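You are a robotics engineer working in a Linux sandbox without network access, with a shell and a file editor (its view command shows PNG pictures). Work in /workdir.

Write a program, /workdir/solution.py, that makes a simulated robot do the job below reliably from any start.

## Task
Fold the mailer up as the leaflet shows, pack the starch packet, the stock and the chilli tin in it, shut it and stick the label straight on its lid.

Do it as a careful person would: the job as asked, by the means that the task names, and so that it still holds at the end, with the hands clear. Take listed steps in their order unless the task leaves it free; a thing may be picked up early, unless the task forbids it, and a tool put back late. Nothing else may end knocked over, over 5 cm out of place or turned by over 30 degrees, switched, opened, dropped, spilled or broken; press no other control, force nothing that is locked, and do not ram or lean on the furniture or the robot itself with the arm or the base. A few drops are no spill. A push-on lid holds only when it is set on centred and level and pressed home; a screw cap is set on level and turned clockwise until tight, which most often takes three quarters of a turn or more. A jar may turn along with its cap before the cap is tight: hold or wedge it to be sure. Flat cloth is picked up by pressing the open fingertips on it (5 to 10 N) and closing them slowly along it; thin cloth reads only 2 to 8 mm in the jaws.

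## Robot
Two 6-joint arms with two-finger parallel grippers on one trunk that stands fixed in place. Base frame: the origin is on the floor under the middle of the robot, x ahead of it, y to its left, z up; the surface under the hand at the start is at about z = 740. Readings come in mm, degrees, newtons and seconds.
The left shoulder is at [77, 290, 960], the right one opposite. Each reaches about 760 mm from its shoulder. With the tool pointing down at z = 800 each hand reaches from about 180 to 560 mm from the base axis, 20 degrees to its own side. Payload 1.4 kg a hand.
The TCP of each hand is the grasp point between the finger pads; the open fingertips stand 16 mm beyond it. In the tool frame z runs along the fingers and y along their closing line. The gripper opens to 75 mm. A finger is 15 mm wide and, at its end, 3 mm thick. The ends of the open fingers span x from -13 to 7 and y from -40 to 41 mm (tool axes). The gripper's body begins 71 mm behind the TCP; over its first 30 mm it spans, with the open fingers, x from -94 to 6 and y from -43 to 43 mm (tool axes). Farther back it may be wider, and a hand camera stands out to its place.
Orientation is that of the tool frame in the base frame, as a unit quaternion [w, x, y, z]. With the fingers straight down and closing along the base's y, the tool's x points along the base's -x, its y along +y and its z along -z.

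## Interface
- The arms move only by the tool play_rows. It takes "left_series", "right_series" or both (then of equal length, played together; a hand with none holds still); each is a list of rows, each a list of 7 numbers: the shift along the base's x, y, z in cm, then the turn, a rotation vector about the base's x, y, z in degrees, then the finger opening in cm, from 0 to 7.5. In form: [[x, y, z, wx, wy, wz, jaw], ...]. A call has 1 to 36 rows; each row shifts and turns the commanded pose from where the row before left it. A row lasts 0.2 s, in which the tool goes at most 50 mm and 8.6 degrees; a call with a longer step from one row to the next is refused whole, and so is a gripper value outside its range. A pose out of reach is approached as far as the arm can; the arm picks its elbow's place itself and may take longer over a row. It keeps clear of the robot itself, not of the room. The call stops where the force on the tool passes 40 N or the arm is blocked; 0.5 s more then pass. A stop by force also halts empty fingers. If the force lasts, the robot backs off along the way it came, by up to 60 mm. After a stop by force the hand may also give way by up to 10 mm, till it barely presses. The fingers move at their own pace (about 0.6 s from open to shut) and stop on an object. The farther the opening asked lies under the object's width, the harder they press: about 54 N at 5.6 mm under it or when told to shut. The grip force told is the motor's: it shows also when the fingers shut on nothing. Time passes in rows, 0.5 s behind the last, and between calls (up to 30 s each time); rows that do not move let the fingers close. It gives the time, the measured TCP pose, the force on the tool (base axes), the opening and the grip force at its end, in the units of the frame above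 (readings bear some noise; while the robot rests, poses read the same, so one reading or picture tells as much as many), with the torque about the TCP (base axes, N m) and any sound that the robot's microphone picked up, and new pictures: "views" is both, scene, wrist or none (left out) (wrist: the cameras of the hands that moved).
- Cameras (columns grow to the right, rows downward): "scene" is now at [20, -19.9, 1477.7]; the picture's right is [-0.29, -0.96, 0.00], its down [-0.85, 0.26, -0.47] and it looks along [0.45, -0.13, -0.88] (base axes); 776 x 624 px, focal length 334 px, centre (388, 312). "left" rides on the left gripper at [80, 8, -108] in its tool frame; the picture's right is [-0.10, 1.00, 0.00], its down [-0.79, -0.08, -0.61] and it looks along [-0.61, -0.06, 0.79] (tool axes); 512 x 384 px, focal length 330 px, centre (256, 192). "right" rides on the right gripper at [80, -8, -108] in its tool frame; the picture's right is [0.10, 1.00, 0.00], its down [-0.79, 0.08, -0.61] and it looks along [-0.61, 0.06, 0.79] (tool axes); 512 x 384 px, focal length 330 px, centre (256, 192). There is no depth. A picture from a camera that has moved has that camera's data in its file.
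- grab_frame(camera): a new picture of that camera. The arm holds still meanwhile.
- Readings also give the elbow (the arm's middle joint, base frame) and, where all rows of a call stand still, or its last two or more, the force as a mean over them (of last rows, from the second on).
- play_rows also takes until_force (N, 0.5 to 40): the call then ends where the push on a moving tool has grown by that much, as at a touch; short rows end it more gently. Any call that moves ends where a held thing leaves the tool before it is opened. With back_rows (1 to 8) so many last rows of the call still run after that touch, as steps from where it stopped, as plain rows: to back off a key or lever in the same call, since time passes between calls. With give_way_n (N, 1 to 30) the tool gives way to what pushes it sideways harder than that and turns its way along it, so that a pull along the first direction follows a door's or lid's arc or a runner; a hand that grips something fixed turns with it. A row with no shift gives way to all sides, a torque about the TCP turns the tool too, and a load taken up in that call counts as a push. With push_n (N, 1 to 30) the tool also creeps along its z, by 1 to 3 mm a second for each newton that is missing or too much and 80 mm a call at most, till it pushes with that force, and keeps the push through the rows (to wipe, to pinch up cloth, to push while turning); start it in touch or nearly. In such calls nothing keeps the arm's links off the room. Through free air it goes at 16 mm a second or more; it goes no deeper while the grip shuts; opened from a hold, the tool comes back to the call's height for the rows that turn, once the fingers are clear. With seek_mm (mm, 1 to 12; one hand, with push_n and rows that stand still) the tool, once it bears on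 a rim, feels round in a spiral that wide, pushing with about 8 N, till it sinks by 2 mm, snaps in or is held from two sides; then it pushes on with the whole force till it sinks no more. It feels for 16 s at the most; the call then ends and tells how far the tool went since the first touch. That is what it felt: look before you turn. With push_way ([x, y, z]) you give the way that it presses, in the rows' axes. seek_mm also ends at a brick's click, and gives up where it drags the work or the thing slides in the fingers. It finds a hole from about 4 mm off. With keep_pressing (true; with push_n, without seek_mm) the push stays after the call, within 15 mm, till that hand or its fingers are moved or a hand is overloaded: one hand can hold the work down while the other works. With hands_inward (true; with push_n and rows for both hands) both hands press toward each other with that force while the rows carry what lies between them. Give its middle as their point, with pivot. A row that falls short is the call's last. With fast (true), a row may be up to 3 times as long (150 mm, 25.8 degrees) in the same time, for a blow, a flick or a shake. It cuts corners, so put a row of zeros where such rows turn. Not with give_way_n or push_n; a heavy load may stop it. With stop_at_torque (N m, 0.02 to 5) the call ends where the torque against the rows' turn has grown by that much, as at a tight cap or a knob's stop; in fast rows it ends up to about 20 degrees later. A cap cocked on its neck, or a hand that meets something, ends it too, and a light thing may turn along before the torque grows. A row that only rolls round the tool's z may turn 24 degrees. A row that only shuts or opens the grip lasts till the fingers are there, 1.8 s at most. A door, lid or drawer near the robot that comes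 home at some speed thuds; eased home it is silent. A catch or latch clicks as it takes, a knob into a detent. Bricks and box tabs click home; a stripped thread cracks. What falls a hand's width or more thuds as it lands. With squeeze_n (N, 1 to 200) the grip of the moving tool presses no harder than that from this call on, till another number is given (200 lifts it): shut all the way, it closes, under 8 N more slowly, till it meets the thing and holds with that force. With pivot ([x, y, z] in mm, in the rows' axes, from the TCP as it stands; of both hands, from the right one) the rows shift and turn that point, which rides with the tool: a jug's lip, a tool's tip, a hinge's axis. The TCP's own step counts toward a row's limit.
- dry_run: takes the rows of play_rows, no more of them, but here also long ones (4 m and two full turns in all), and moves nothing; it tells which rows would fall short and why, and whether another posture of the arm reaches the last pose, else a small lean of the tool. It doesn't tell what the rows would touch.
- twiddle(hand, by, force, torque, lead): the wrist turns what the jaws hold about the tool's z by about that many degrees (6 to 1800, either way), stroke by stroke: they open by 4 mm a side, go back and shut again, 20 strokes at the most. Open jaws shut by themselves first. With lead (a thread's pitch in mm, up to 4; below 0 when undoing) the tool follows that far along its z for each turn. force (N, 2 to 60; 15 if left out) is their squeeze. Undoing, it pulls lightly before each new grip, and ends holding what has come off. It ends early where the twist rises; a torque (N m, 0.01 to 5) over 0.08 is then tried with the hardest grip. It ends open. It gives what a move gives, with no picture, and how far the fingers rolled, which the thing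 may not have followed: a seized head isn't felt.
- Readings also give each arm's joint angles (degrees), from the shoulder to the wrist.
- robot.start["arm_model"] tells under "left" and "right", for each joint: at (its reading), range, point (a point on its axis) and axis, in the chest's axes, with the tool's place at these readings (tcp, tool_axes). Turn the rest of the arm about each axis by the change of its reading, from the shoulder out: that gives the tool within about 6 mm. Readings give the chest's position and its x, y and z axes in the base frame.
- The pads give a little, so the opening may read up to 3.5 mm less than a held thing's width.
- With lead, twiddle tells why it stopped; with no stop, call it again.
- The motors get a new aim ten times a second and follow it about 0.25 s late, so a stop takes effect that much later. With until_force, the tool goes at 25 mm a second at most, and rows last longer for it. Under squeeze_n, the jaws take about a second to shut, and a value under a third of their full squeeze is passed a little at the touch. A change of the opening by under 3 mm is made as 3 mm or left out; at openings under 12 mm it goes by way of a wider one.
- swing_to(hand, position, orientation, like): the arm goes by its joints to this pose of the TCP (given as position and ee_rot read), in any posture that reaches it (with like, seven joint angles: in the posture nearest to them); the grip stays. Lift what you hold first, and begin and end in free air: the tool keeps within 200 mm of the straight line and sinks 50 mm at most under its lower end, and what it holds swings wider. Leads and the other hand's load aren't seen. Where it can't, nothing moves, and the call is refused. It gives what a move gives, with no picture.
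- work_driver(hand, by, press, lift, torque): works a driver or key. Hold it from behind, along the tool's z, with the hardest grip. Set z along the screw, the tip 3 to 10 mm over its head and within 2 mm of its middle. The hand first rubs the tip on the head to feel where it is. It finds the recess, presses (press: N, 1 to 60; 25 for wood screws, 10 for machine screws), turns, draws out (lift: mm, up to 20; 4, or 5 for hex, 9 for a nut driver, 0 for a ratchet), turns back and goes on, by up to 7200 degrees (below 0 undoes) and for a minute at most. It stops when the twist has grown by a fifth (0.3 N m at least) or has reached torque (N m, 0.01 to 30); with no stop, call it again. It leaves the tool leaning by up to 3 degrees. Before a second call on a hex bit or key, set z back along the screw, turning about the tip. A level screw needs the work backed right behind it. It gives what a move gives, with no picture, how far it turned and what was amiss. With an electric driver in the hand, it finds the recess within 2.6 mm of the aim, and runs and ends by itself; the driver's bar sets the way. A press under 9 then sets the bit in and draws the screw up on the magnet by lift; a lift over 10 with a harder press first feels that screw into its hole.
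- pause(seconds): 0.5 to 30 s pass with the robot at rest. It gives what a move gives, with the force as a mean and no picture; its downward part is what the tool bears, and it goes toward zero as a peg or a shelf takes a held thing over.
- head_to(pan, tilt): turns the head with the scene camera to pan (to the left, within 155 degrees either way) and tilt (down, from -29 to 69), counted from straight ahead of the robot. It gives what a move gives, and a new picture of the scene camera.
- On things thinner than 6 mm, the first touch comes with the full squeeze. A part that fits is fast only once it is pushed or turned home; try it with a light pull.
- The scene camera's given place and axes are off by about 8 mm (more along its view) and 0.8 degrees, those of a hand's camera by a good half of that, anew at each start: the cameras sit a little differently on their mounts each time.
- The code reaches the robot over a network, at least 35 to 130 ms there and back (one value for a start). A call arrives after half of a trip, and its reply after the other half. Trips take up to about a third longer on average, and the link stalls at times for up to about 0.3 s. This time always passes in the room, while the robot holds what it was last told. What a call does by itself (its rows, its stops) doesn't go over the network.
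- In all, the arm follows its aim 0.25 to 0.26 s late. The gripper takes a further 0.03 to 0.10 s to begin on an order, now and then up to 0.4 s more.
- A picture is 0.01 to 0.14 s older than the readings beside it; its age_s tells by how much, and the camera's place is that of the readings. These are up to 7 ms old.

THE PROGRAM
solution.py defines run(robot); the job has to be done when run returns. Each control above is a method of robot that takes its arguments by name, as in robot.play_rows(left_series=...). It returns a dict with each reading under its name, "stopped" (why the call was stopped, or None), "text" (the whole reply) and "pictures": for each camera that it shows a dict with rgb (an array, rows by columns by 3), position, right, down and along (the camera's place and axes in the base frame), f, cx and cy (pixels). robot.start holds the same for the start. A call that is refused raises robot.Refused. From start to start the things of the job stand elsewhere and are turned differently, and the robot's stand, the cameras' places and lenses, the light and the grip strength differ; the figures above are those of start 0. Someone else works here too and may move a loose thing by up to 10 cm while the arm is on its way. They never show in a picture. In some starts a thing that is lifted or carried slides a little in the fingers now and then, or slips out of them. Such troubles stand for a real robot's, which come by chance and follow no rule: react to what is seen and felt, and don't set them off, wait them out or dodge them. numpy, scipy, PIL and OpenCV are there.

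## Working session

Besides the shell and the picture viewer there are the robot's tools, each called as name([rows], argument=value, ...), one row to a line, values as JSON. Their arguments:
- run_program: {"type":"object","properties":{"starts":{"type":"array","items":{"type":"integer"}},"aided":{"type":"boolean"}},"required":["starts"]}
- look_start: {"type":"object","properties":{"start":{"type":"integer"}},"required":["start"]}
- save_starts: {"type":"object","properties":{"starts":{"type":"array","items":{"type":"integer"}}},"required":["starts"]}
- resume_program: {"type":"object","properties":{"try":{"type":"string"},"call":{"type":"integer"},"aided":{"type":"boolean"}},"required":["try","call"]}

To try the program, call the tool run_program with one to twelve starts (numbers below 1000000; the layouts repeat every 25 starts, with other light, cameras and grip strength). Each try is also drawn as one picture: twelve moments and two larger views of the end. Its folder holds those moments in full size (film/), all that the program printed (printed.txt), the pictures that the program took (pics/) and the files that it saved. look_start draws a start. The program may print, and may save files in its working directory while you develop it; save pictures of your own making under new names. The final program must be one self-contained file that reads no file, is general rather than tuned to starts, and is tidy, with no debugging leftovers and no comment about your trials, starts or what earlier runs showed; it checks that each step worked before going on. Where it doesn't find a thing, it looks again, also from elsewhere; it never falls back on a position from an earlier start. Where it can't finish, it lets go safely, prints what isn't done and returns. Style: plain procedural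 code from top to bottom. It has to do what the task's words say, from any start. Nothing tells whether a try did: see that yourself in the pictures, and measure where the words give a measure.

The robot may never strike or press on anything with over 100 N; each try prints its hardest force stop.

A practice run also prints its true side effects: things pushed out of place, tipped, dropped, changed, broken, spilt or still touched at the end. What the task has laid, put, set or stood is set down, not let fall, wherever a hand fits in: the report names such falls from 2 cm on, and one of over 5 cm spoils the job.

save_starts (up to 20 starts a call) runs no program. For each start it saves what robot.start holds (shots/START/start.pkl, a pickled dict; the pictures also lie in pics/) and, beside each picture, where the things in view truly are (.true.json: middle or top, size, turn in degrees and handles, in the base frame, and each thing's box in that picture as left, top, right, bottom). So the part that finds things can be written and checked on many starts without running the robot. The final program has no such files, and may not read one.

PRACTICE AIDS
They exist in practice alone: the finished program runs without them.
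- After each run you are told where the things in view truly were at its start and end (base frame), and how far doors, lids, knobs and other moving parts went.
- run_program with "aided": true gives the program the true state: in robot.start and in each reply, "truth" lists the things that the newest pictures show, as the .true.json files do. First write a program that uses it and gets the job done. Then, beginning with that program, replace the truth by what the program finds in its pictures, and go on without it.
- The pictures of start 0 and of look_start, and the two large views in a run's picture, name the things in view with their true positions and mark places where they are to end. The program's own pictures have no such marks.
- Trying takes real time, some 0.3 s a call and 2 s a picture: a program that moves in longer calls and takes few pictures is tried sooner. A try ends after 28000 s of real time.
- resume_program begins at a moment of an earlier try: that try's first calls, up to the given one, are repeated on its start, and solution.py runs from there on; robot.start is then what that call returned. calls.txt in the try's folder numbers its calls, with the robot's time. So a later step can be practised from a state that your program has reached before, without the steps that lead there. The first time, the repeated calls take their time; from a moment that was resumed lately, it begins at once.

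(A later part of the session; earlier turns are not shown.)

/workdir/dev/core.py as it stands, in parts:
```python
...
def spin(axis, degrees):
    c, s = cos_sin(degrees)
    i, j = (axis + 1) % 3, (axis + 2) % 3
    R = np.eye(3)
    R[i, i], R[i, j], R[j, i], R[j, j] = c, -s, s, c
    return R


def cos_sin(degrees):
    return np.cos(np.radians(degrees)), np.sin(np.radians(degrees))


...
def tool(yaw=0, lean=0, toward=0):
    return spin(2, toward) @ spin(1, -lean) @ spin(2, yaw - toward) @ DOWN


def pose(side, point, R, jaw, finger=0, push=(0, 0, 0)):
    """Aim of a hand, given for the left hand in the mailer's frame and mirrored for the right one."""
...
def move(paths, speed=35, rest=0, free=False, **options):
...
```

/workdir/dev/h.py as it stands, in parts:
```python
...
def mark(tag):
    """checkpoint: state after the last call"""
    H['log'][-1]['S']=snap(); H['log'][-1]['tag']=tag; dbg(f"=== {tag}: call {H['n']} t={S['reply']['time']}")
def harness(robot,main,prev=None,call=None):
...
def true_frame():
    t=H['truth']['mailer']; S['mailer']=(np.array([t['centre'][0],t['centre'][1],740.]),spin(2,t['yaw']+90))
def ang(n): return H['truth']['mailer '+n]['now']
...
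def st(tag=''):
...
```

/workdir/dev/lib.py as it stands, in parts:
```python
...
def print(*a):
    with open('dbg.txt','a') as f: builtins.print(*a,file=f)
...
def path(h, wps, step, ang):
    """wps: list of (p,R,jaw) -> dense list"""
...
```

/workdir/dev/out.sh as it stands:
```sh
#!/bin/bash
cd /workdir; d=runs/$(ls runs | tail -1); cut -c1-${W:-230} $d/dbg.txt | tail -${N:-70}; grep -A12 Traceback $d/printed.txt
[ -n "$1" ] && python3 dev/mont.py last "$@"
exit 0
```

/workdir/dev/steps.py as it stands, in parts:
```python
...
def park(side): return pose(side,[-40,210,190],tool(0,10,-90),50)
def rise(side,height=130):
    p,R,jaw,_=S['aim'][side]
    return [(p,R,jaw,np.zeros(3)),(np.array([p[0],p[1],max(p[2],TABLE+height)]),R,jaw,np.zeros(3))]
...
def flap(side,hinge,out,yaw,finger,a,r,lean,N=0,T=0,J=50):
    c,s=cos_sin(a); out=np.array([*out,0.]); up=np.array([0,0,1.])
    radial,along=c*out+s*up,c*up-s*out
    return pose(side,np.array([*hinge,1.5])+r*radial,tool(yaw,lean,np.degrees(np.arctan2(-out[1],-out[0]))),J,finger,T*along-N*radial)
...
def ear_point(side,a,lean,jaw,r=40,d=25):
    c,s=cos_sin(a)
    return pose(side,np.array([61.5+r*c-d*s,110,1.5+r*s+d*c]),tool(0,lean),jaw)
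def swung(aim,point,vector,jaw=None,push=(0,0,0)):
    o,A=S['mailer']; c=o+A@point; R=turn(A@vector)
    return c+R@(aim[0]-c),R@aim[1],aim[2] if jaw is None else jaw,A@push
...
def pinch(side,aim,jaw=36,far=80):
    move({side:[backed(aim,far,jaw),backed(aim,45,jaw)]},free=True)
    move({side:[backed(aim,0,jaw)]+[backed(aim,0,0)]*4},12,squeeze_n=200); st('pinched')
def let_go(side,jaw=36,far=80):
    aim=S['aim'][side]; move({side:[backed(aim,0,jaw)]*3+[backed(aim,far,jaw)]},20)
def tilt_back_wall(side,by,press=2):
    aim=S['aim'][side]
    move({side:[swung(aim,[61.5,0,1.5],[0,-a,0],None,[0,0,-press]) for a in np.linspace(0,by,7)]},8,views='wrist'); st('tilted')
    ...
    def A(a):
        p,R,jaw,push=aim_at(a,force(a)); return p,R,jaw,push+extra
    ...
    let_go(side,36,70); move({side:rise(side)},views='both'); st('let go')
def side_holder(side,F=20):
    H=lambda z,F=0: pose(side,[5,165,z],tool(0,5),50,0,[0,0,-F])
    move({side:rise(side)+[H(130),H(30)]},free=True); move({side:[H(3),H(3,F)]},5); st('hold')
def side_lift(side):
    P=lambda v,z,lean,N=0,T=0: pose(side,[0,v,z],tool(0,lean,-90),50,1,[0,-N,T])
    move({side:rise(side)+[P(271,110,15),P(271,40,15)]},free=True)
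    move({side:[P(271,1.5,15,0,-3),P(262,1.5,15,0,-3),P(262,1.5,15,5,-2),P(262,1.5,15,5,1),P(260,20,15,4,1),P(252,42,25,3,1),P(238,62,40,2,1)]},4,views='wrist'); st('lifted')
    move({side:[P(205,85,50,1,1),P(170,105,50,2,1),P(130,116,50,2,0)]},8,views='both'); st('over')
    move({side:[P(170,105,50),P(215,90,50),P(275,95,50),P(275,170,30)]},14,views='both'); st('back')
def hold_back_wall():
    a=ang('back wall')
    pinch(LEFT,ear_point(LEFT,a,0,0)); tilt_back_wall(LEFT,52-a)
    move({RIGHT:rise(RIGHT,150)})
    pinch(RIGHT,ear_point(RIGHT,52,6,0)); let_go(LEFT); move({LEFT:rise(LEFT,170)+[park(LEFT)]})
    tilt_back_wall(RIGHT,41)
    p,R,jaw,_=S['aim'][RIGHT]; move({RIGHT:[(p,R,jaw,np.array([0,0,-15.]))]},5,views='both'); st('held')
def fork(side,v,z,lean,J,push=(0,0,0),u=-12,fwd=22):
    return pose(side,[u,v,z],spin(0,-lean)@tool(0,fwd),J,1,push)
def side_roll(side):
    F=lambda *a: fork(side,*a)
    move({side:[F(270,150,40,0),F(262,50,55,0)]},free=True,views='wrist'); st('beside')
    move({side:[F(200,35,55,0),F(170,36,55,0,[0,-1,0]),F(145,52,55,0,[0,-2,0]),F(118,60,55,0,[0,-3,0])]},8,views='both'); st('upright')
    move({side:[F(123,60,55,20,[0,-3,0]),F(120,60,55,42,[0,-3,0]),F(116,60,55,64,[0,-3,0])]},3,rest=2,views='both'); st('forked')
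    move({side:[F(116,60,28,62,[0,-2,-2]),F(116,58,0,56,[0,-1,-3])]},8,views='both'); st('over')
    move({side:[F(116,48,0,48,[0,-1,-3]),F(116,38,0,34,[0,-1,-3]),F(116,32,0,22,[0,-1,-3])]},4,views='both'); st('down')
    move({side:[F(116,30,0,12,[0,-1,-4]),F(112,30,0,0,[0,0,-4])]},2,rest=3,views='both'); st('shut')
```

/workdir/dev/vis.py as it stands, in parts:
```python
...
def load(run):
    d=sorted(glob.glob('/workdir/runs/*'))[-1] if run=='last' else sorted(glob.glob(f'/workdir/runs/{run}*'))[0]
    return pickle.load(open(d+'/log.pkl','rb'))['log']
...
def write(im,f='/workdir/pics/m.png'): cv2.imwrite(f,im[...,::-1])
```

View /workdir/pics/m.png

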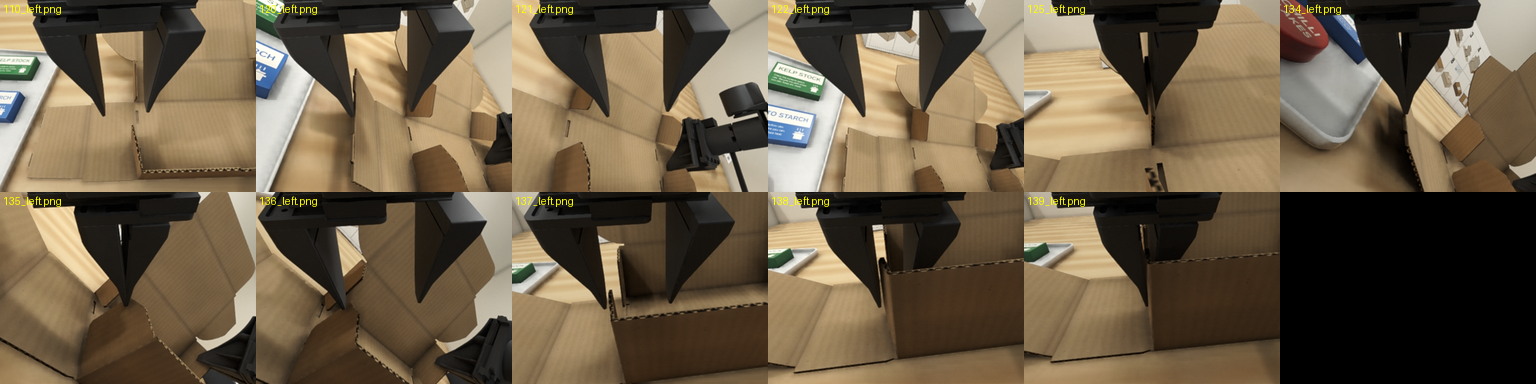

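```bash
cd /workdir; python3 - <<'E'
import sys; sys.path.insert(0,'/workdir/dev')
from vis import *
from scipy.spatial.transform import Rotation as Ro
import core
L=load('032')
for e in L:
    if 86<=e['n']<=96:
        r=e['r']
        for n,s in (('left',1),('right',-1)):
            w,x,y,z=r[n+'_ee_rot']; R=Ro.from_quat([x,y,z,w]).as_matrix()
            print(e['n'],n,np.round(r[n+'_position']),'z',np.round(R[:,2],2),'aimz',np.round(e['S']['aim'][s][1][:,2],2),'q',r[n+'_joint angles'],'grip',r[n+'_finger_force'],r[n+'_width'],r[n+'_ft_torque'])
E
```

```text
86 left [430. 240. 936.] z [-0.  -0.5 -0.9] aimz [-0.  -0.5 -0.9] q [-2.9, 35.4, 0.0, 73.1, 75.1, 60.1, -7.2] grip 0.0 50.0 [0.01, -0.04, -0.02]
86 right [ 410. -186.  757.] z [ 0.1 -0.  -1. ] aimz [ 0.1 -0.  -1. ] q [16.4, 41.1, 0.0, 101.7, 32.5, 91.5, 19.5] grip 0.1 49.0 [-0.04, -0.09, 0.07]
87 left [502.  90. 884.] z [ 0.1 -0.  -1. ] aimz [ 0.1 -0.  -1. ] q [23.7, 66.5, 0.0, 23.1, 84.9, 90.1, 20.4] grip 0.2 36.4 [-0.11, -0.11, -0.05]
87 right [ 410. -186.  757.] z [ 0.1 -0.  -1. ] aimz [ 0.1 -0.  -1. ] q [16.4, 41.1, 0.0, 101.7, 32.5, 91.5, 19.5] grip 0.0 49.0 [-0.14, 0.04, -0.08]
88 left [496.  82. 789.] z [ 0.  0. -1.] aimz [ 0.1 -0.  -1. ] q [24.9, 70.3, 0.0, 37.6, 70.4, 90.9, 22.7] grip 53.3 2.2 [-0.15, -0.04, 0.19]
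88 right [ 410. -186.  757.] z [ 0.1 -0.  -1. ] aimz [ 0.1 -0.  -1. ] q [16.4, 41.1, 0.0, 101.7, 32.5, 91.5, 19.5] grip 0.1 49.0 [-0.11, 0.03, -0.02]
89 left [480.  83. 791.] z [ 0.5 -0.  -0.9] aimz [ 0.5 -0.  -0.9] q [29.0, 40.6, 0.0, 95.3, 19.0, 101.2, 25.5] grip 54.3 2.2 [-0.19, 0.68, 0.15]
89 right [ 410. -186.  757.] z [ 0.1 -0.  -1. ] aimz [ 0.1 -0.  -1. ] q [16.5, 41.1, 0.0, 101.7, 32.4, 91.4, 17.2] grip 0.1 49.0 [0.42, -1.17, 0.45]
90 left [470.  88. 788.] z [ 0.4 -0.  -0.9] aimz [ 0.5 -0.  -0.9] q [29.4, 40.6, 0.0, 95.6, 21.2, 102.1, 25.3] grip 54.2 2.2 [-0.11, -0.04, 0.05]
90 right [ 408. -188.  890.] z [ 0.1 -0.  -1. ] aimz [ 0.1 -0.  -1. ] q [16.3, 27.8, 0.0, 89.8, 57.9, 91.5, 18.9] grip 0.1 49.0 [0.02, -0.02, 0.06]
91 left [470.  88. 788.] z [ 0.4 -0.  -0.9] aimz [ 0.5 -0.  -0.9] q [29.4, 40.6, 0.0, 95.6, 21.2, 102.1, 25.3] grip 54.3 2.2 [-0.11, -0.06, 0.06]
91 right [ 467. -135.  850.] z [ 0.1  0.  -1. ] aimz [ 0.1 -0.  -1. ] q [20.5, 45.5, 0.0, 70.0, 58.7, 92.0, 23.4] grip 0.0 36.0 [0.03, 0.03, -0.03]
92 left [469.  87. 788.] z [ 0.4 -0.  -0.9] aimz [ 0.5 -0.  -0.9] q [29.5, 40.6, 0.0, 95.6, 21.1, 102.1, 25.3] grip 54.0 2.2 [-0.11, -0.06, 0.11]
92 right [ 475. -128.  805.] z [ 0.1  0.  -1. ] aimz [ 0.1 -0.  -1. ] q [20.7, 51.1, 0.0, 70.6, 52.7, 91.4, 23.8] grip 53.7 2.2 [0.11, 0.07, -0.11]
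93 left [433.  92. 865.] z [ 0.4 -0.  -0.9] aimz [ 0.5 -0.  -0.9] q [31.7, 26.0, 0.0, 100.1, 31.0, 103.2, 26.5] grip 0.0 36.0 [-0.03, -0.04, -0.06]
93 right [ 475. -128.  805.] z [ 0.1  0.  -1. ] aimz [ 0.1 -0.  -1. ] q [20.7, 51.1, 0.0, 70.6, 52.7, 91.4, 23.8] grip 54.0 2.2 [0.07, 0.09, -0.06]
94 left [379. 198. 938.] z [-0.  -0.1 -1. ] aimz [-0.  -0.2 -1. ] q [12.0, 23.9, 0.0, 85.9, 70.5, 80.9, 9.3] grip 0.0 49.7 [0.03, -0.01, 0.05]
94 right [ 475. -128.  805.] z [ 0.1  0.  -1. ] aimz [ 0.1 -0.  -1. ] q [20.7, 51.1, 0.0, 70.5, 52.7, 91.4, 23.9] grip 53.7 2.2 [0.08, 0.05, -0.08]
95 left [379. 199. 938.] z [-0.  -0.2 -1. ] aimz [-0.  -0.2 -1. ] q [11.8, 24.1, 0.0, 85.7, 70.7, 80.7, 8.9] grip 0.0 49.7 [0.02, -0.02, 0.0]
95 right [ 438. -123.  805.] z [ 0.8 -0.  -0.7] aimz [ 0.7 -0.  -0.7] q [32.5, 24.4, 0.0, 131.4, -18.8, 115.3, 25.5] grip 54.2 2.2 [-0.02, 0.23, 0.01]
96 left [379. 199. 938.] z [-0.  -0.2 -1. ] aimz [-0.  -0.2 -1. ] q [11.8, 24.1, 0.0, 85.7, 70.7, 80.7, 8.9] grip 0.0 49.7 [0.01, -0.04, 0.06]
96 right [ 434. -124.  801.] z [ 0.8 -0.  -0.7] aimz [ 0.7 -0.  -0.7] q [32.7, 24.5, 0.0, 132.5, -20.2, 115.3, 25.0] grip 54.0 2.2 [-0.02, -0.07, 0.01]
```

```bash
cd /workdir; python3 - <<'E'
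import sys; sys.path.insert(0,'/workdir/dev')
from vis import *
a=[e for e in load('032') if e['n']==89][0]['r']['pictures']['left']['rgb']
b=[e for e in load('031') if e['n']==88][0]['r']['pictures']['left']['rgb']
im=np.hstack([a[::-1,::-1],b[::-1,::-1]])
write((255*(im/255.)**.7).astype(np.uint8))
for e in load('032'):
    if 86<=e['n']<=96: print(e['n'],[ (t['name'],t['now']) for t in e['r'].get('truth',[]) if t['name'] in('mailer back wall','mailer lid')], e['r']['text'][-200:].replace('\n',' ') if e['n'] in (88,89) else '')
E
```

```text
86 [('mailer back wall', 27.7)] 
87 [('mailer back wall', 27.7)] 
88 [('mailer back wall', 27.7)]  joints allow a turn about the tool's z of: [140.0, -90.0] chest position: [-0.4, 0.1, 960.0] chest axes: [[1.0, 0.0, 0.0003], [0.0, 1.0, -0.0002], [-0.0003, 0.0002, 1.0]] head pan, tilt: [-5.1, 59.1]
89 [('mailer back wall', 28.1)]  joints allow a turn about the tool's z of: [150.0, -90.0] chest position: [-0.4, 0.1, 960.0] chest axes: [[1.0, 0.0, 0.0003], [0.0, 1.0, -0.0001], [-0.0003, 0.0001, 1.0]] head pan, tilt: [-5.1, 59.1]
90 [('mailer back wall', 28.3)] 
91 [('mailer back wall', 28.3)] 
92 [('mailer back wall', 28.3)] 
93 [('mailer back wall', 28.3), ('mailer lid', -0.9)] 
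94 [('mailer back wall', 28.3), ('mailer lid', -0.9)] 
95 [('mailer back wall', 69.2), ('mailer lid', -0.9)] 
96 [('mailer back wall', 70.1), ('mailer lid', -0.9)] 
```

View /workdir/pics/m.png

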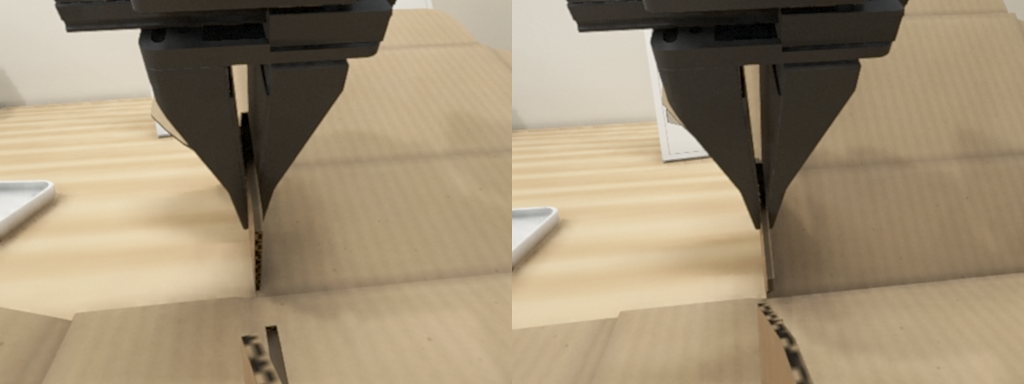

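```bash
cd /workdir
python3 - <<'E'
s=open('/workdir/dev/steps.py').read()
a=s.index('def side_holder('); b=s.index('def fork(')
s=s[:a]+'''def side_holder(side,F=20):
    H=lambda z,F=0: pose(side,[-25,175,z],tool(0,5),46,0,[0,0,-F])
    move({side:rise(side)+[H(130),H(30)]},free=True); move({side:[H(3),H(3,F)]},5); st('hold')
def on_inner(outer,inner,r):
    c,s=cos_sin(outer); c2,s2=cos_sin((outer+inner)/2); c3,s3=cos_sin(inner)
    return 113+73*c+7*c2+r*c3,1.5+73*s+7*s2+r*s3
def side_lift(side):
    P=lambda v,z,lean,N=0,T=0,J=50: pose(side,[0,v,z],tool(0,lean,-90),J,1,[0,-N,T])
    move({side:rise(side)+[P(271,110,15),P(271,40,15)]},free=True)
    move({side:[P(271,1.5,15,0,-3),P(262,1.5,15,0,-3),P(262,1.5,15,5,-2),P(262,1.5,15,5,1),P(259,20,15,4,1),P(250,38,25,3,1),P(236,46,40,2,0),P(218,46,42,2,0)]},4,views='wrist'); st('lifted')
    move({side:[P(218,46,42,0,0,J) for J in (36,22,8,0,0,0)]},views='wrist',squeeze_n=200); st('pinched')
    G=lambda o,i: P(*on_inner(o,i,50),90-i,0,0,0)
    move({side:[G(20,55),G(45,75),G(70,100),G(88,120)]},8,views='both'); st('over')
    move({side:[G(70,102),G(48,82)]},10); let_go(side,40,60); move({side:rise(side,190)},views='both'); st('back')
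def hold_back_wall():
    a=ang('back wall')
    pinch(LEFT,ear_point(LEFT,a,15,0),far=65); tilt_back_wall(LEFT,54-a)
    move({RIGHT:rise(RIGHT,130)})
    pinch(RIGHT,ear_point(RIGHT,54,6,0),far=65); let_go(LEFT); move({LEFT:rise(LEFT,170)+[park(LEFT)]})
    tilt_back_wall(RIGHT,39)
    p,R,jaw,_=S['aim'][RIGHT]; move({RIGHT:[(p,R,jaw,np.array([0,0,-15.]))]},5,views='both'); st('held')
'''+s[b:]
s=s.replace("move({side:[F(270,150,40,0),F(262,50,55,0)]},free=True,views='wrist'); st('beside')\n    move({side:[F(200,35,55,0),F(170,36,55,0,[0,-1,0]),","move({side:[F(240,190,40,0),F(230,50,55,0)]},free=True,views='wrist'); st('beside')\n    move({side:[F(190,35,55,0),F(165,38,55,0,[0,-1,0]),")
open('/workdir/dev/steps.py','w').write(s)
E
```

```text
(no output)
```

resume_program(try="030_start2", call=76, aided=true)

```text
start 2: the program ran to its end; ended at 283 s after 29 calls; force stops 0; side effects: kit box left front ear is still touched; kit box right back ear is still touched; picture: runs/033_start2/film.png
truly, at the start (base frame, mm): mailer middle [405.0, -50.0, 741.0], turned -97.0 degrees; starch packet middle [488.0, 336.0, 754.0], turned -97.0 degrees; mailer inside top [409.0, -51.0, 743.0], turned -97.0 degrees; stock middle [575.0, 320.0, 754.0], turned -97.0 degrees; chilli tin middle [398.0, 352.0, 754.0], turned -100.0 degrees; label middle [483.0, -454.0, 815.0], turned -75.0 degrees; mailer front wall middle [308.0, -38.0, 741.0], turned to 0.0 degrees (shut 90.0, open 0.0); mailer right front ear middle [292.0, -174.0, 741.0], turned to -0.0 degrees (shut 90.0, open 0.0); mailer left inner wall middle [434.0, 177.0, 741.0], turned to 0.0 degrees (shut 90.0, open 0.0); mailer left front ear middle [327.0, 99.0, 741.0], turned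 to -0.0 degrees (shut 90.0, open 0.0); mailer left wall top middle [429.0, 138.0, 741.0], turned to 0.0 degrees (shut 90.0, open 0.0); mailer left outer wall middle [424.0, 99.0, 741.0], turned to 0.0 degrees (shut 90.0, open 0.0); mailer right outer wall middle [386.0, -199.0, 741.0], turned to 0.0 degrees (shut 90.0, open 0.0); white goods tray middle [485.0, 337.0, 747.0], turned -100.0 degrees; mailer right wall top middle [381.0, -239.0, 741.0], turned to 0.0 degrees (shut 90.0, open 0.0); mailer back wall middle [502.0, -63.0, 741.0], turned to -0.0 degrees (shut 90.0, open 0.0)
truly, at the end (base frame, mm): mailer middle [412.0, -20.0, 741.0], turned -94.0 degrees; starch packet middle [488.0, 336.0, 754.0], turned -97.0 degrees; mailer inside top [416.0, -21.0, 743.0], turned -94.0 degrees; stock middle [575.0, 320.0, 754.0], turned -97.0 degrees; chilli tin middle [398.0, 352.0, 754.0], turned -100.0 degrees; mailer left front ear middle [382.0, 91.0, 779.0], turned to 90.5 degrees (shut 90.0, open 0.0); mailer left outer wall middle [421.0, 129.0, 742.0], turned to 0.0 degrees (shut 90.0, open 0.0); mailer left back ear middle [451.0, 87.0, 776.0], turned to 90.6 degrees (shut 90.0, open 0.0); mailer right front ear middle [368.0, -132.0, 778.0], turned to 82.1 degrees (shut 90.0, open 0.0); mailer right outer wall middle [403.0, -170.0, 742.0], turned to 0.1 degrees (shut 90.0, open 0.0); mailer right lid wing middle [462.0, -153.0, 874.0], turned to -1.3 degrees (shut 90.0, open 0.0); mailer left wall top middle [423.0, 169.0, 742.0], turned to 0.8 degrees (shut 90.0, open 0.0); mailer right wall top middle [400.0, -210.0, 742.0], turned to -0.1 degrees (shut 90.0, open 0.0); mailer front wall middle [348.0, -16.0, 778.0], turned to 86.0 degrees (shut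 90.0, open 0.0); mailer back wall middle [472.0, -24.0, 778.0], turned to 92.2 degrees (shut 90.0, open 0.0); mailer left inner wall middle [426.0, 208.0, 746.0], turned to 5.6 degrees (shut 90.0, open 0.0)
truly, parts that move: mailer front wall turns from 90 (shut) to 0 (open) degrees: 0 at the start, 0 to 87.7 on the way, 86 at the end; mailer right front ear turns from 90 (shut) to 0 (open) degrees: -0 at the start, -0 to 99.5 on the way, 82.1 at the end; mailer left inner wall turns from 90 (shut) to 0 (open) degrees: 0 at the start, -0.2 to 15.6 on the way, 5.6 at the end; mailer left front ear turns from 90 (shut) to 0 (open) degrees: -0 at the start, -0 to 91.8 on the way, 90.5 at the end; mailer left wall top turns from 90 (shut) to 0 (open) degrees: 0 at the start, 0 to 15.7 on the way, 0.8 at the end; mailer left outer wall turns from 90 (shut) to 0 (open) degrees: 0 at the start, 0 to 0.2 on the way, 0 at the end; mailer right outer wall turns from 90 (shut) to 0 (open) degrees: 0 at the start, 0 to 1 on the way, 0.1 at the end; mailer right wall top turns from 90 (shut) to 0 (open) degrees: 0 at the start, -0.1 to 0.1 on the way, -0.1 at the end
```

```bash
cd /workdir; dev/out.sh left -c 6 -s 0.5
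```

```text
#80 hold L[ 0 29 4]e[ 0 -1 1]F[ 2 -1 13]w50 R[ -27 -177 1]e[-2 -2 -2]F[ 1 0 24]w46 M[413 -20 741]-93,0 BW=30 FW=87 LBE=90 LFE=83 RBE=85 RFE=82 RLW=-1?
#84 lifted L[ 0 228 56]e[ 0 28 -7]F[ 2 11 3]w50 R[ -27 -177 1]e[-2 -2 -2]F[ 0 1 23]w46 M[413 -20 741]-93,0 BW=30? FW=87? LBE=90 LFE=83 LIW=16 LWT=16 RBE=85 RFE=82 RLW=-1?
#85 pinched L[ -1 222 45]e[-1 4 -1]F[-3 -1 1]w0 R[ -28 -177 1]e[-3 -2 -2]F[ 1 -1 24]w46 M[413 -21 742]-93,0 BW=30? FW=87? LBE=90 LFE=83 LIW=6 RBE=85 RFE=82 RLW=-1?
#86 over L[ 2 89 125]e[2 0 0]F[-4 8 -2]w0 R[ -28 -177 1]e[-3 -2 -2]F[ 1 0 25]w46 M[413 -21 742]-93,0 BW=30 FW=87 LBE=90 LFE=83 LIW=6? RBE=85 RFE=82 RLW=-1?
#89 back L[ 2 181 174]e[2 1 0]F[-1 -1 -1]w40 R[ -28 -177 1]e[-3 -2 -2]F[ 0 0 23]w46 M[413 -21 742]-93,0 BW=30? FW=87 LBE=90 LFE=83 LIW=6 RBE=85 RFE=82 RLW=-1?
=== side lifted: call 89 t=242.4
#91 pinched L[ 86 106 43]e[ 2 -4 0]F[-4 2 0]w2 R[ -28 -176 1]e[-3 -2 -2]F[ 0 -1 24]w46 M[413 -21 742]-93,0 BW=29 FW=87? LBE=91 LFE=83 LIW=6? RBE=85 RFE=82 RLW=-1?
#92 tilted L[ 66 104 50]e[ 1 -6 1]F[ 2 -2 5]w2 R[ -28 -176 1]e[-3 -2 -2]F[ 1 0 24]w46 M[413 -21 741]-93,0 BW=54 FW=87? LBE=91 LFE=83 LIW=6? RBE=85 RFE=82 RLW=-1?
#95 pinched L[ 66 104 50]e[ 1 -6 1]F[ 2 -1 2]w2 R[ 66 -110 48]e[ 2 0 -1]F[0 0 2]w2 M[413 -21 741]-93,0 BW=54 FW=87? LBE=91 LFE=83 LIW=6? RBE=89 RFE=82 RLW=-1
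#98 tilted L[-41 208 187]e[-1 -2 -3]F[-3 0 -1]w50 R[ 36 -107 41]e[2 3 1]F[5 2 1]w2 M[413 -21 742]-93,1 BW=92 FW=87 LBE=91? LFE=83 LIW=6? L=-2 RBE=90 RFE=82 RLW=-1
#99 held L[-41 208 187]e[-1 -2 -3]F[-3 1 -1]w50 R[ 32 -108 37]e[-3 2 -4]F[ 0 -1 15]w2 M[411 -21 741]-93,0 BW=92 FW=87 LBE=91? LFE=83 LIW=6 L=-1 RBE=90? RFE=82 RLW=-1
=== held: call 99 t=264.8
#100 beside L[-12 227 47]e[ 0 -3 -3]F[1 0 1]w0 R[ 34 -108 36]e[-3 2 -4]F[ 0 -1 15]w2 M[411 -21 741]-93,0 BW=92 FW=87? LBE=91? LFE=83 LIW=6 L=-1? RBE=90 RFE=82 RLW=-1
#101 upright L[-17 111 65]e[-5 -7 5]F[ 1 0 -2]w0 R[ 34 -108 36]e[-3 1 -4]F[ 1 0 14]w2 M[411 -21 741]-93,0 BW=92 FW=87? LBE=91 LFE=92 LIW=6 L=-1? RBE=90 RFE=82 RLW=-1
#102 forked L[-15 91 91]e[-3 -7 5]F[ 0 1 -2]w64 R[ 34 -108 36]e[-3 1 -4]F[ 0 0 14]w2 M[411 -21 741]-93,0 BW=92 FW=86 LBE=91 LFE=92 LIW=6? L=-1? RBE=90 RFE=82 RLW=-1
#103 over L[-18 86 51]e[-6 -2 -7]F[0 0 2]w57 R[ 34 -108 36]e[-3 1 -4]F[ 0 0 15]w2 M[411 -21 741]-93,0 BW=92 FW=86 LBE=91 LFE=83 LIW=6? L=-1? RBE=90? RFE=82 RLW=-1
#104 down L[-20 103 24]e[-8 -2 -8]F[ 0 -2 1]w22 R[ 34 -108 36]e[-3 2 -4]F[ 1 -1 15]w2 M[411 -21 741]-93,0 BW=92 FW=86 LBE=91 LFE=84 LIW=6 L=-1? RBE=90? RFE=82 RLW=-1
#105 shut L[-21 107 19]e[ -9 -5 -11]F[ 2 -2 1]w2 R[ 34 -108 36]e[-3 2 -4]F[ 0 -1 15]w2 M[412 -20 741]-94,0 BW=92 FW=86 LBE=91 LFE=90 LIW=6 L=-1? RBE=90? RFE=82 RLW=-1
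=== rolled: call 105 t=283.4
/workdir/runs/033_start2 12
```

```bash
cd /workdir
python3 - <<'E'
s=open('/workdir/dev/steps.py').read()
a=s.index('def side_lift('); b=s.index('def hold_back_wall(')
s=s[:a]+'''def side_lift(side):
    L=72; A=lambda *a,**k: flap(side,(0,190),(0,1),0,1,*a,**k); N=5; T=1
    land=A(0,L+9,15)
    move({side:rise(side)+[(land[0]+[0,0,100],*land[1:]),(land[0]+[0,0,40],*land[1:])]},free=True)
    move({side:[A(0,L+9,15,0,-3),A(0,L,15,0,-3),A(0,L,15,N,-2),A(0,L,15,N,1)]+[A(a,L+d,l,N*k,T) for a,d,l,k in ((10,0,15,1),(20,0,15,1),(30,0,20,.85),(40,0,30,.7),(50,-2,45,.6),(58,-10,50,.4),(62,-22,45,.3))]},4,views='wrist'); st('lifted')
    move({side:[A(62,L-22,l,J=J) for J,l in ((44,38),(34,32),(22,28),(8,28),(0,28),(0,28),(0,28))]},views='wrist',squeeze_n=200); st('pinched')
    if S['reply'][NAME[side]+'_width']<1: raise SystemExit
    G=lambda o,i: pose(side,[0,*on_inner(o,i,47)],tool(0,90-i,-90),0)
    move({side:[G(20,70),G(45,85),G(70,105),G(88,123)]},8,views='both'); st('over')
    move({side:[G(70,102),G(48,82)]},10); let_go(side,40,60); move({side:rise(side,190)},views='both'); st('back')
'''+s[b:]
open('/workdir/dev/steps.py','w').write(s)
E
cat > solution.py <<'E'
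import sys; sys.path.insert(0,'/workdir/dev')
from steps import *
def run(robot): harness(robot,main,'033',81)
def main():
    true_frame(); side_lift(LEFT); mark('side lifted')
    true_frame(); hold_back_wall(); mark('held')
    true_frame(); side_roll(LEFT); mark('rolled')
E
```

```text
(no output)
```

resume_program(try="033_start2", call=81, aided=true)

```text
start 2: the program ran to its end; ended at 286 s after 24 calls; force stops 0; side effects: kit box right back ear is still touched; kit box flap is still touched; kit box left inner is still touched; picture: runs/034_start2/film.png
truly, at the start (base frame, mm): mailer middle [405.0, -50.0, 741.0], turned -97.0 degrees; starch packet middle [488.0, 336.0, 754.0], turned -97.0 degrees; mailer inside top [409.0, -51.0, 743.0], turned -97.0 degrees; stock middle [575.0, 320.0, 754.0], turned -97.0 degrees; chilli tin middle [398.0, 352.0, 754.0], turned -100.0 degrees; label middle [483.0, -454.0, 815.0], turned -75.0 degrees; mailer front wall middle [308.0, -38.0, 741.0], turned to 0.0 degrees (shut 90.0, open 0.0); mailer right front ear middle [292.0, -174.0, 741.0], turned to -0.0 degrees (shut 90.0, open 0.0); mailer left inner wall middle [434.0, 177.0, 741.0], turned to 0.0 degrees (shut 90.0, open 0.0); mailer left front ear middle [327.0, 99.0, 741.0], turned to -0.0 degrees (shut 90.0, open 0.0); mailer left wall top middle [429.0, 138.0, 741.0], turned to 0.0 degrees (shut 90.0, open 0.0); mailer left outer wall middle [424.0, 99.0, 741.0], turned to 0.0 degrees (shut 90.0, open 0.0); mailer right outer wall middle [386.0, -199.0, 741.0], turned to 0.0 degrees (shut 90.0, open 0.0); white goods tray middle [485.0, 337.0, 747.0], turned -100.0 degrees; mailer right wall top middle [381.0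, -239.0, 741.0], turned to 0.0 degrees (shut 90.0, open 0.0); mailer back wall middle [502.0, -63.0, 741.0], turned to -0.0 degrees (shut 90.0, open 0.0)
truly, at the end (base frame, mm): mailer middle [406.0, -44.0, 741.0], turned -88.0 degrees; starch packet middle [488.0, 336.0, 754.0], turned -97.0 degrees; mailer inside top [410.0, -44.0, 743.0], turned -88.0 degrees; stock middle [575.0, 320.0, 754.0], turned -97.0 degrees; chilli tin middle [398.0, 352.0, 754.0], turned -100.0 degrees; mailer left outer wall middle [402.0, 69.0, 778.0], turned to 90.0 degrees (shut 90.0, open 0.0); mailer left front ear middle [365.0, 64.0, 779.0], turned to 89.6 degrees (shut 90.0, open 0.0); mailer left wall top middle [402.0, 68.0, 818.0], turned to 14.6 degrees (shut 90.0, open 0.0); mailer right front ear middle [372.0, -160.0, 779.0], turned to 81.8 degrees (shut 90.0, open 0.0); mailer right outer wall middle [411.0, -194.0, 742.0], turned to 0.5 degrees (shut 90.0, open 0.0); mailer left inner wall middle [402.0, 52.0, 854.0], turned to 9.8 degrees (shut 90.0, open 0.0); mailer right lid wing middle [472.0, -172.0, 874.0], turned to -1.1 degrees (shut 90.0, open 0.0); mailer right wall top middle [412.0, -234.0, 742.0], turned to -0.4 degrees (shut 90.0, open 0.0); mailer back wall middle [466.0, -42.0, 778.0], turned to 92.0 degrees (shut 90.0, open 0.0); mailer lid middle [467.0, -42.0, 874.0], turned to -4.7 degrees (shut 90.0, open 0.0); mailer right inner wall middle [414.0, -273.0, 742.0], turned to 0.4 degrees (shut 90.0, open 0.0)
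truly, parts that move: mailer front wall turns from 90 (shut) to 0 (open) degrees: 0 at the start, 0 to 87.7 on the way, 85.7 at the end; mailer right front ear turns from 90 (shut) to 0 (open) degrees: -0 at the start, -0 to 99.5 on the way, 81.8 at the end; mailer left inner wall turns from 90 (shut) to 0 (open) degrees: 0 at the start, -0.2 to 21.3 on the way, 9.8 at the end; mailer left front ear turns from 90 (shut) to 0 (open) degrees: -0 at the start, -0 to 91.3 on the way, 89.6 at the end; mailer left wall top turns from 90 (shut) to 0 (open) degrees: 0 at the start, 0 to 26.1 on the way, 14.6 at the end; mailer left outer wall turns from 90 (shut) to 0 (open) degrees: 0 at the start, 0 to 90.4 on the way, 90 at the end; mailer right outer wall turns from 90 (shut) to 0 (open) degrees: 0 at the start, 0 to 6.6 on the way, 0.5 at the end; mailer right wall top turns from 90 (shut) to 0 (open) degrees: 0 at the start, -1.2 to 0.1 on the way, -0.4 at the end
```

```bash
cd /workdir; dev/out.sh left -c 6 -s 0.5
```

```text
#84 lifted L[ -1 193 60]e[-1 -3 -4]F[0 1 0]w50 R[ -27 -177 1]e[-2 -2 -2]F[ 0 0 24]w46 M[413 -21 748]-93,3 BW=30? FW=87? LBE=90 LFE=83 LIW=9 LOW=8 LWT=16 RBE=85 RFE=82 RLW=-1? ROW=3
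#85 pinched L[ 0 198 51]e[ 0 -15 5]F[-1 -4 0]w2 R[ -27 -177 1]e[-2 -2 -2]F[ 0 0 23]w46 M[413 -21 749]-93,4 BW=30? FW=87? LBE=90 LFE=83 LIW=21 LOW=9 LWT=26 RBE=85 RFE=82 RLW=-1? ROW=4
#86 over L[-13 97 122]e[-13 9 1]F[1 1 0]w2 R[ -28 -177 3]e[-3 -2 0]F[ 0 -1 25]w46 M[409 -20 758]-92,8 BW=30? FW=86 LBE=90 LFE=89 LIW=15 LOW=83 LWT=20 RBE=85 RFE=82 RIW=1 RLW=-1? ROW=6 RWT=-1
#89 back L[ 1 178 174]e[ 1 -1 0]F[-5 1 -1]w40 R[ -27 -176 1]e[-2 -1 -2]F[ 1 0 23]w46 M[413 -19 742]-93,0 BW=30? FW=86 LBE=90 LFE=83 LIW=10 LOW=38 LWT=13 RBE=85 RFE=82 RLW=-1?
=== side lifted: call 89 t=245.2
#91 pinched L[ 83 107 43]e[-1 -3 0]F[-1 -1 0]w2 R[ -27 -177 1]e[-2 -1 -2]F[ 1 1 23]w46 M[413 -19 742]-93,0 BW=30 FW=86? LBE=91 LFE=83 LIW=10 LOW=38 LWT=13 RBE=85? RFE=82 RLW=-1?
#92 tilted L[ 63 106 49]e[-2 -4 0]F[ 1 -2 2]w2 R[ -27 -177 1]e[-2 -1 -2]F[ 1 0 24]w46 M[413 -19 741]-93,0 BW=30? FW=86? LBE=90 LFE=83 LIW=10 LOW=38 LWT=13 RBE=85 RFE=82 RLW=-1?
#95 pinched L[ 63 106 49]e[-2 -4 0]F[ 2 -1 2]w2 R[ 67 -108 49]e[2 2 1]F[0 0 1]w2 M[413 -18 741]-93,0 BW=54 FW=86? LBE=91 LFE=83 LIW=10 LOW=38 LWT=13 RBE=89 RFE=82 RLW=-1
#98 tilted L[-38 208 190]e[ 2 -2 0]F[-3 0 -1]w50 R[ 37 -106 41]e[3 4 1]F[2 0 4]w2 M[413 -18 742]-93,0 BW=92 FW=86 LBE=91? LFE=83? LIW=10 LOW=38? LWT=13? L=-1 RBE=90 RFE=82 RLW=-1
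#99 held L[-38 208 190]e[ 2 -2 0]F[-3 0 -2]w50 R[ 34 -107 38]e[ 0 3 -2]F[ 3 -1 13]w2 M[413 -18 741]-93,0 BW=92 FW=86 LBE=91? LFE=83? LIW=10 LOW=38? LWT=13 L=-1 RBE=90? RFE=82 RLW=-1
=== held: call 99 t=267.8
#100 beside L[-12 231 48]e[ 0 1 -2]F[0 0 2]w0 R[ 34 -108 38]e[ 0 3 -2]F[ 3 0 14]w2 M[413 -18 741]-93,0 BW=92 FW=86? LBE=91? LFE=83 LIW=10 LOW=37 LWT=13 L=-1? RBE=90 RFE=82 RLW=-1
#101 upright L[-13 119 58]e[-1 1 -2]F[ 3 3 -3]w0 R[ 34 -108 38]e[ 0 3 -2]F[ 2 0 14]w2 M[413 -18 742]-93,0 BW=92 FW=86? LBE=91 LFE=89 LIW=9 LLW=-6 LOW=85 LWT=11 L=-1? RBE=90 RFE=82 RLW=-1
#102 forked L[-14 118 63]e[ -2 21 -23]F[-1 11 -4]w63 R[ 36 -117 38]e[ 2 -6 -2]F[ 1 -5 16]w2 M[408 -30 744]-90,1 BW=92 FW=86? LBE=91? LFE=90 LIW=8 LLW=-9 LOW=90 LWT=8 L=-1? RBE=96 RFE=82 RLW=-1 ROW=1
#103 over L[-15 112 69]e[-3 24 11]F[-4 9 12]w56 R[ 38 -127 38]e[ 3 -16 -2]F[ 1 -5 13]w2 M[404 -45 741]-87,0 BW=92 FW=86? LBE=91? LFE=91 LIW=11 LLW=-6 LOW=90 LWT=16 L=-10 RBE=96? RFE=82 RLW=-1
#104 down L[-15 107 37]e[-3 2 5]F[-1 2 8]w21 R[ 38 -127 38]e[ 3 -16 -2]F[ 1 -5 15]w2 M[405 -45 741]-88,0 BW=92 FW=86? LBE=91? LFE=90 LIW=9 LLW=-6 LOW=90 LWT=17 L=-9 RBE=96? RFE=82 RLW=-1
#105 shut L[-22 112 24]e[-10 0 -6]F[-1 -1 1]w0 R[ 38 -127 38]e[ 3 -16 -2]F[ 1 -5 17]w2 M[406 -44 741]-88,0 BW=92 FW=86? LBE=91? LFE=90 LIW=10 LLW=-6? LOW=90 LWT=15 L=-5 RBE=96? RFE=82 RLW=-1
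=== rolled: call 105 t=286.5
/workdir/runs/034_start2 11
```

View /workdir/pics/m.png

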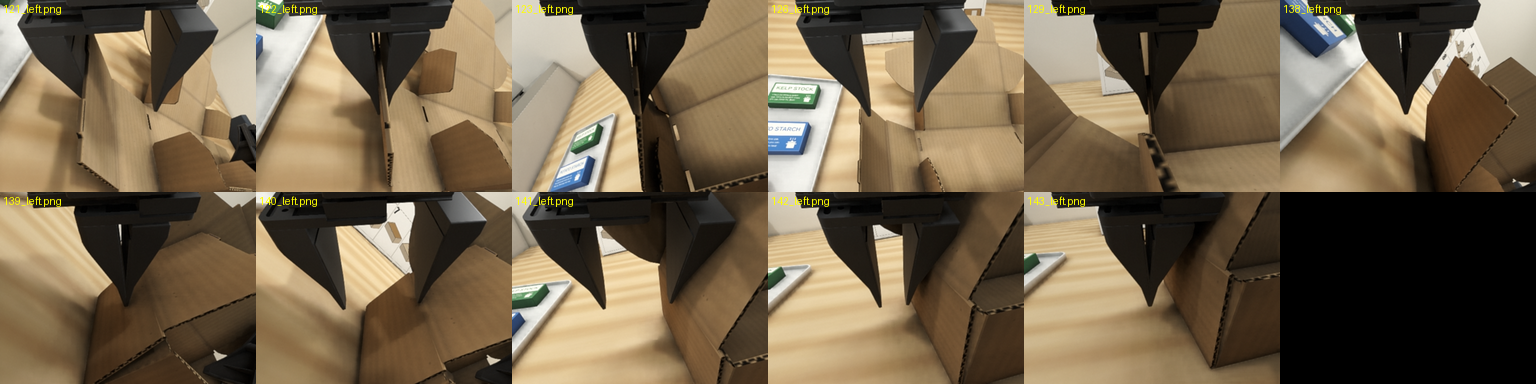

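```bash
cd /workdir
python3 - <<'E'
s=open('/workdir/dev/steps.py').read()
a=s.index('def fork(')
s=s[:a]+'''def fork(side,v,z,lean,J,push=(0,0,0),u=-20,fwd=22):
    return pose(side,[u,v,z],spin(0,-lean)@tool(0,fwd),J,-1,push)
def side_roll(side):
    F=lambda *a: fork(side,*a)
    def G(o,i,lean,J,T,r=50):
        c,s=cos_sin(i); v,z=on_inner(o,i,r); return F(v+2*s,z-2*c,lean,J,[0,-T*s,T*c])
    move({side:[F(235,200,45,64),F(225,95,55,64)]},free=True,views='wrist'); st('beside')
    move({side:[G(38,61,55,64,0),G(55,78,55,64,1),G(72,95,55,64,1.5),G(88,112,55,64,2)]},8,views='both'); st('upright')
    move({side:[G(90,135,52,64,3),G(90,155,38,62,3),G(90,180,14,60,3)]},6,views='both'); st('over')
    move({side:[G(90,200,0,56,3),G(90,220,0,48,3),G(90,240,0,35,3)]},3,views='both'); st('down')
    move({side:[G(90,255,0,23,3),G(90,265,0,12,2),F(105,24,0,0,[0,0,-3])]},2,rest=3,views='both'); st('shut')
'''
open('/workdir/dev/steps.py','w').write(s)
E
python3 - <<'E'
import sys; sys.path.insert(0,'/workdir/dev')
from steps import *
for o,i,l,J in ((90,135,52,64),(90,155,38,62),(90,180,14,60),(90,200,0,56),(90,220,0,48),(90,240,0,35),(90,255,0,23),(90,265,0,12)):
    c,s=cos_sin(i); v,z=on_inner(o,i,50); v+=2*s; z-=2*c; cl,sl=cos_sin(l); print(i,round(v),round(z),'lower',round(v+J*cl),round(z-J*sl))
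E
cat > solution.py <<'E'
import sys; sys.path.insert(0,'/workdir/dev')
from steps import *
def run(robot): harness(robot,main,'034',99)
def main():
    p,R,jaw,push=S['aim'][RIGHT]; true_frame()
    move({RIGHT:[swung(S['aim'][RIGHT],[61.5,0,1.5],[0,2.5,0],None,[0,0,-15])]},5)
    side_roll(LEFT); mark('rolled')
    let_go(LEFT,40,70); move({LEFT:rise(LEFT,150)},views='both'); st('left off')
    let_go(RIGHT,30,70); move({RIGHT:rise(RIGHT,150)},views='both'); st('right off')
E
```

```text
135 76 118 lower 116 67
155 65 103 lower 114 65
180 58 81 lower 116 67
200 60 63 lower 116 63
220 67 47 lower 115 47
240 80 34 lower 115 34
255 91 28 lower 114 28
265 100 25 lower 112 25
```

resume_program(try="034_start2", call=99, aided=true)

```text
start 2: the program ran to its end; ended at 293 s after 10 calls; force stops 0; side effects: none; picture: runs/035_start2/film.png
truly, at the start (base frame, mm): mailer middle [405.0, -50.0, 741.0], turned -97.0 degrees; starch packet middle [488.0, 336.0, 754.0], turned -97.0 degrees; mailer inside top [409.0, -51.0, 743.0], turned -97.0 degrees; stock middle [575.0, 320.0, 754.0], turned -97.0 degrees; chilli tin middle [398.0, 352.0, 754.0], turned -100.0 degrees; label middle [483.0, -454.0, 815.0], turned -75.0 degrees; mailer front wall middle [308.0, -38.0, 741.0], turned to 0.0 degrees (shut 90.0, open 0.0); mailer right front ear middle [292.0, -174.0, 741.0], turned to -0.0 degrees (shut 90.0, open 0.0); mailer left inner wall middle [434.0, 177.0, 741.0], turned to 0.0 degrees (shut 90.0, open 0.0); mailer left front ear middle [327.0, 99.0, 741.0], turned to -0.0 degrees (shut 90.0, open 0.0); mailer left wall top middle [429.0, 138.0, 741.0], turned to 0.0 degrees (shut 90.0, open 0.0); mailer left outer wall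 middle [424.0, 99.0, 741.0], turned to 0.0 degrees (shut 90.0, open 0.0); mailer right outer wall middle [386.0, -199.0, 741.0], turned to 0.0 degrees (shut 90.0, open 0.0); white goods tray middle [485.0, 337.0, 747.0], turned -100.0 degrees; mailer right wall top middle [381.0, -239.0, 741.0], turned to 0.0 degrees (shut 90.0, open 0.0); mailer back wall middle [502.0, -63.0, 741.0], turned to -0.0 degrees (shut 90.0, open 0.0)
truly, at the end (base frame, mm): mailer middle [413.0, -19.0, 741.0], turned -93.0 degrees; starch packet middle [488.0, 336.0, 754.0], turned -97.0 degrees; mailer inside top [417.0, -19.0, 743.0], turned -93.0 degrees; stock middle [575.0, 320.0, 754.0], turned -97.0 degrees; chilli tin middle [398.0, 352.0, 754.0], turned -100.0 degrees; label middle [483.0, -454.0, 815.0], turned -75.0 degrees; mailer left inner wall middle [420.0, 108.0, 822.0], turned to 56.7 degrees (shut 90.0, open 0.0); mailer right front ear middle [370.0, -132.0, 778.0], turned to 80.0 degrees (shut 90.0, open 0.0); mailer left front ear middle [383.0, 96.0, 779.0], turned to 83.7 degrees (shut 90.0, open 0.0); mailer left wall top middle [422.0, 140.0, 802.0], turned to 43.9 degrees (shut 90.0, open 0.0); mailer left outer wall middle [421.0, 117.0, 770.0], turned to 50.7 degrees (shut 90.0, open 0.0); mailer right back ear middle [477.0, -138.0, 785.0], turned to 79.0 degrees (shut 90.0, open 0.0); mailer right outer wall middle [405.0, -169.0, 742.0], turned to 0.1 degrees (shut 90.0, open 0.0); mailer front wall middle [349.0, -16.0, 778.0], turned to 86.0 degrees (shut 90.0, open 0.0); mailer left back ear middle [489.0, 89.0, 785.0], turned to 85.9 degrees (shut 90.0, open 0.0); mailer right wall top middle [403.0, -209.0, 742.0], turned to -0.4 degrees (shut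 90.0, open 0.0)
truly, parts that move: mailer front wall turns from 90 (shut) to 0 (open) degrees: 0 at the start, 0 to 86.7 on the way, 86 at the end; mailer right front ear turns from 90 (shut) to 0 (open) degrees: -0 at the start, -0 to 82.2 on the way, 80 at the end; mailer left inner wall turns from 90 (shut) to 0 (open) degrees: 0 at the start, -0.2 to 109.8 on the way, 56.7 at the end; mailer left front ear turns from 90 (shut) to 0 (open) degrees: -0 at the start, -0 to 90 on the way, 83.7 at the end; mailer left wall top turns from 90 (shut) to 0 (open) degrees: 0 at the start, 0 to 97.2 on the way, 43.9 at the end; mailer left outer wall turns from 90 (shut) to 0 (open) degrees: 0 at the start, 0 to 90.3 on the way, 50.7 at the end; mailer right outer wall turns from 90 (shut) to 0 (open) degrees: 0 at the start, 0 to 6.6 on the way, 0.1 at the end; mailer right wall top turns from 90 (shut) to 0 (open) degrees: 0 at the start, -1.2 to 0.1 on the way, -0.4 at the end
```

```bash
cd /workdir; dev/out.sh _ -c 6 -s 0.5
```

```text
#101 beside L[-19 244 67]e[ 1 0 -1]F[2 0 1]w64 R[ 37 -109 39]e[ 0 2 -3]F[-2 -1 14]w2 M[413 -18 742]-93,0 BW=90 FW=86? LBE=91? LFE=83? LIW=10 LOW=37 LWT=13 L=-1 RBE=90 RFE=82 RLW=-1
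#102 upright L[-22 114 104]e[-2 -2 2]F[0 1 1]w64 R[ 37 -109 39]e[ 1 2 -3]F[-2 -1 14]w2 M[413 -18 741]-93,0 BW=90 FW=86? LBE=91? LFE=89 LIW=12 LOW=87 LWT=17 L=-1? RBE=90 RFE=82 RLW=-1
#103 over L[-21 88 73]e[-1 0 -2]F[1 0 2]w61 R[ 37 -109 39]e[ 0 2 -3]F[-2 0 14]w2 M[413 -18 741]-93,0 BW=90 FW=85 LBE=91? LFE=90 LIW=23 LOW=90 LWT=71 L=-1? RBE=90 RFE=82 RLW=-1
#104 down L[-21 99 34]e[-1 2 0]F[-1 -1 2]w35 R[ 37 -109 39]e[ 1 2 -3]F[-4 -1 14]w2 M[413 -18 741]-93,0 BW=90 FW=86 LBE=91? LFE=90 LIW=58 LOW=89 LWT=97 L=-1? RBE=90? RFE=82 RLW=-1
#105 shut L[-21 104 31]e[-1 -1 7]F[ 0 2 10]w9 R[ 37 -109 39]e[ 1 2 -3]F[-3 0 14]w2 M[414 -18 741]-93,0 BW=90 FW=86 LBE=91? LFE=90 LIW=110 LOW=90 LWT=70 L=-1? RBE=90? RFE=82 RLW=-1
=== rolled: call 105 t=286.3
#107 left off L[-47 104 137]e[ 0 -1 2]F[ 0 0 -2]w40 R[ 37 -109 39]e[ 1 2 -3]F[-2 -1 15]w2 M[414 -18 741]-93,0 BW=90 FW=86? LBE=91? LFE=90 LIW=110 LOW=90 LWT=69 L=-1? RBE=90 RFE=82 RLW=-1
#109 right off L[-46 104 137]e[ 0 -1 2]F[ 1 1 -1]w40 R[ -10 -107 135]e[ 1 4 -2]F[ 0 -2 -2]w30 M[413 -19 741]-93,0 BW=41? FW=86 LBE=86 LFE=84 LIW=57 LOW=51 LWT=44 L=-1? RBE=79 RFE=80 RLW=-1?
/workdir/runs/035_start2 15
```

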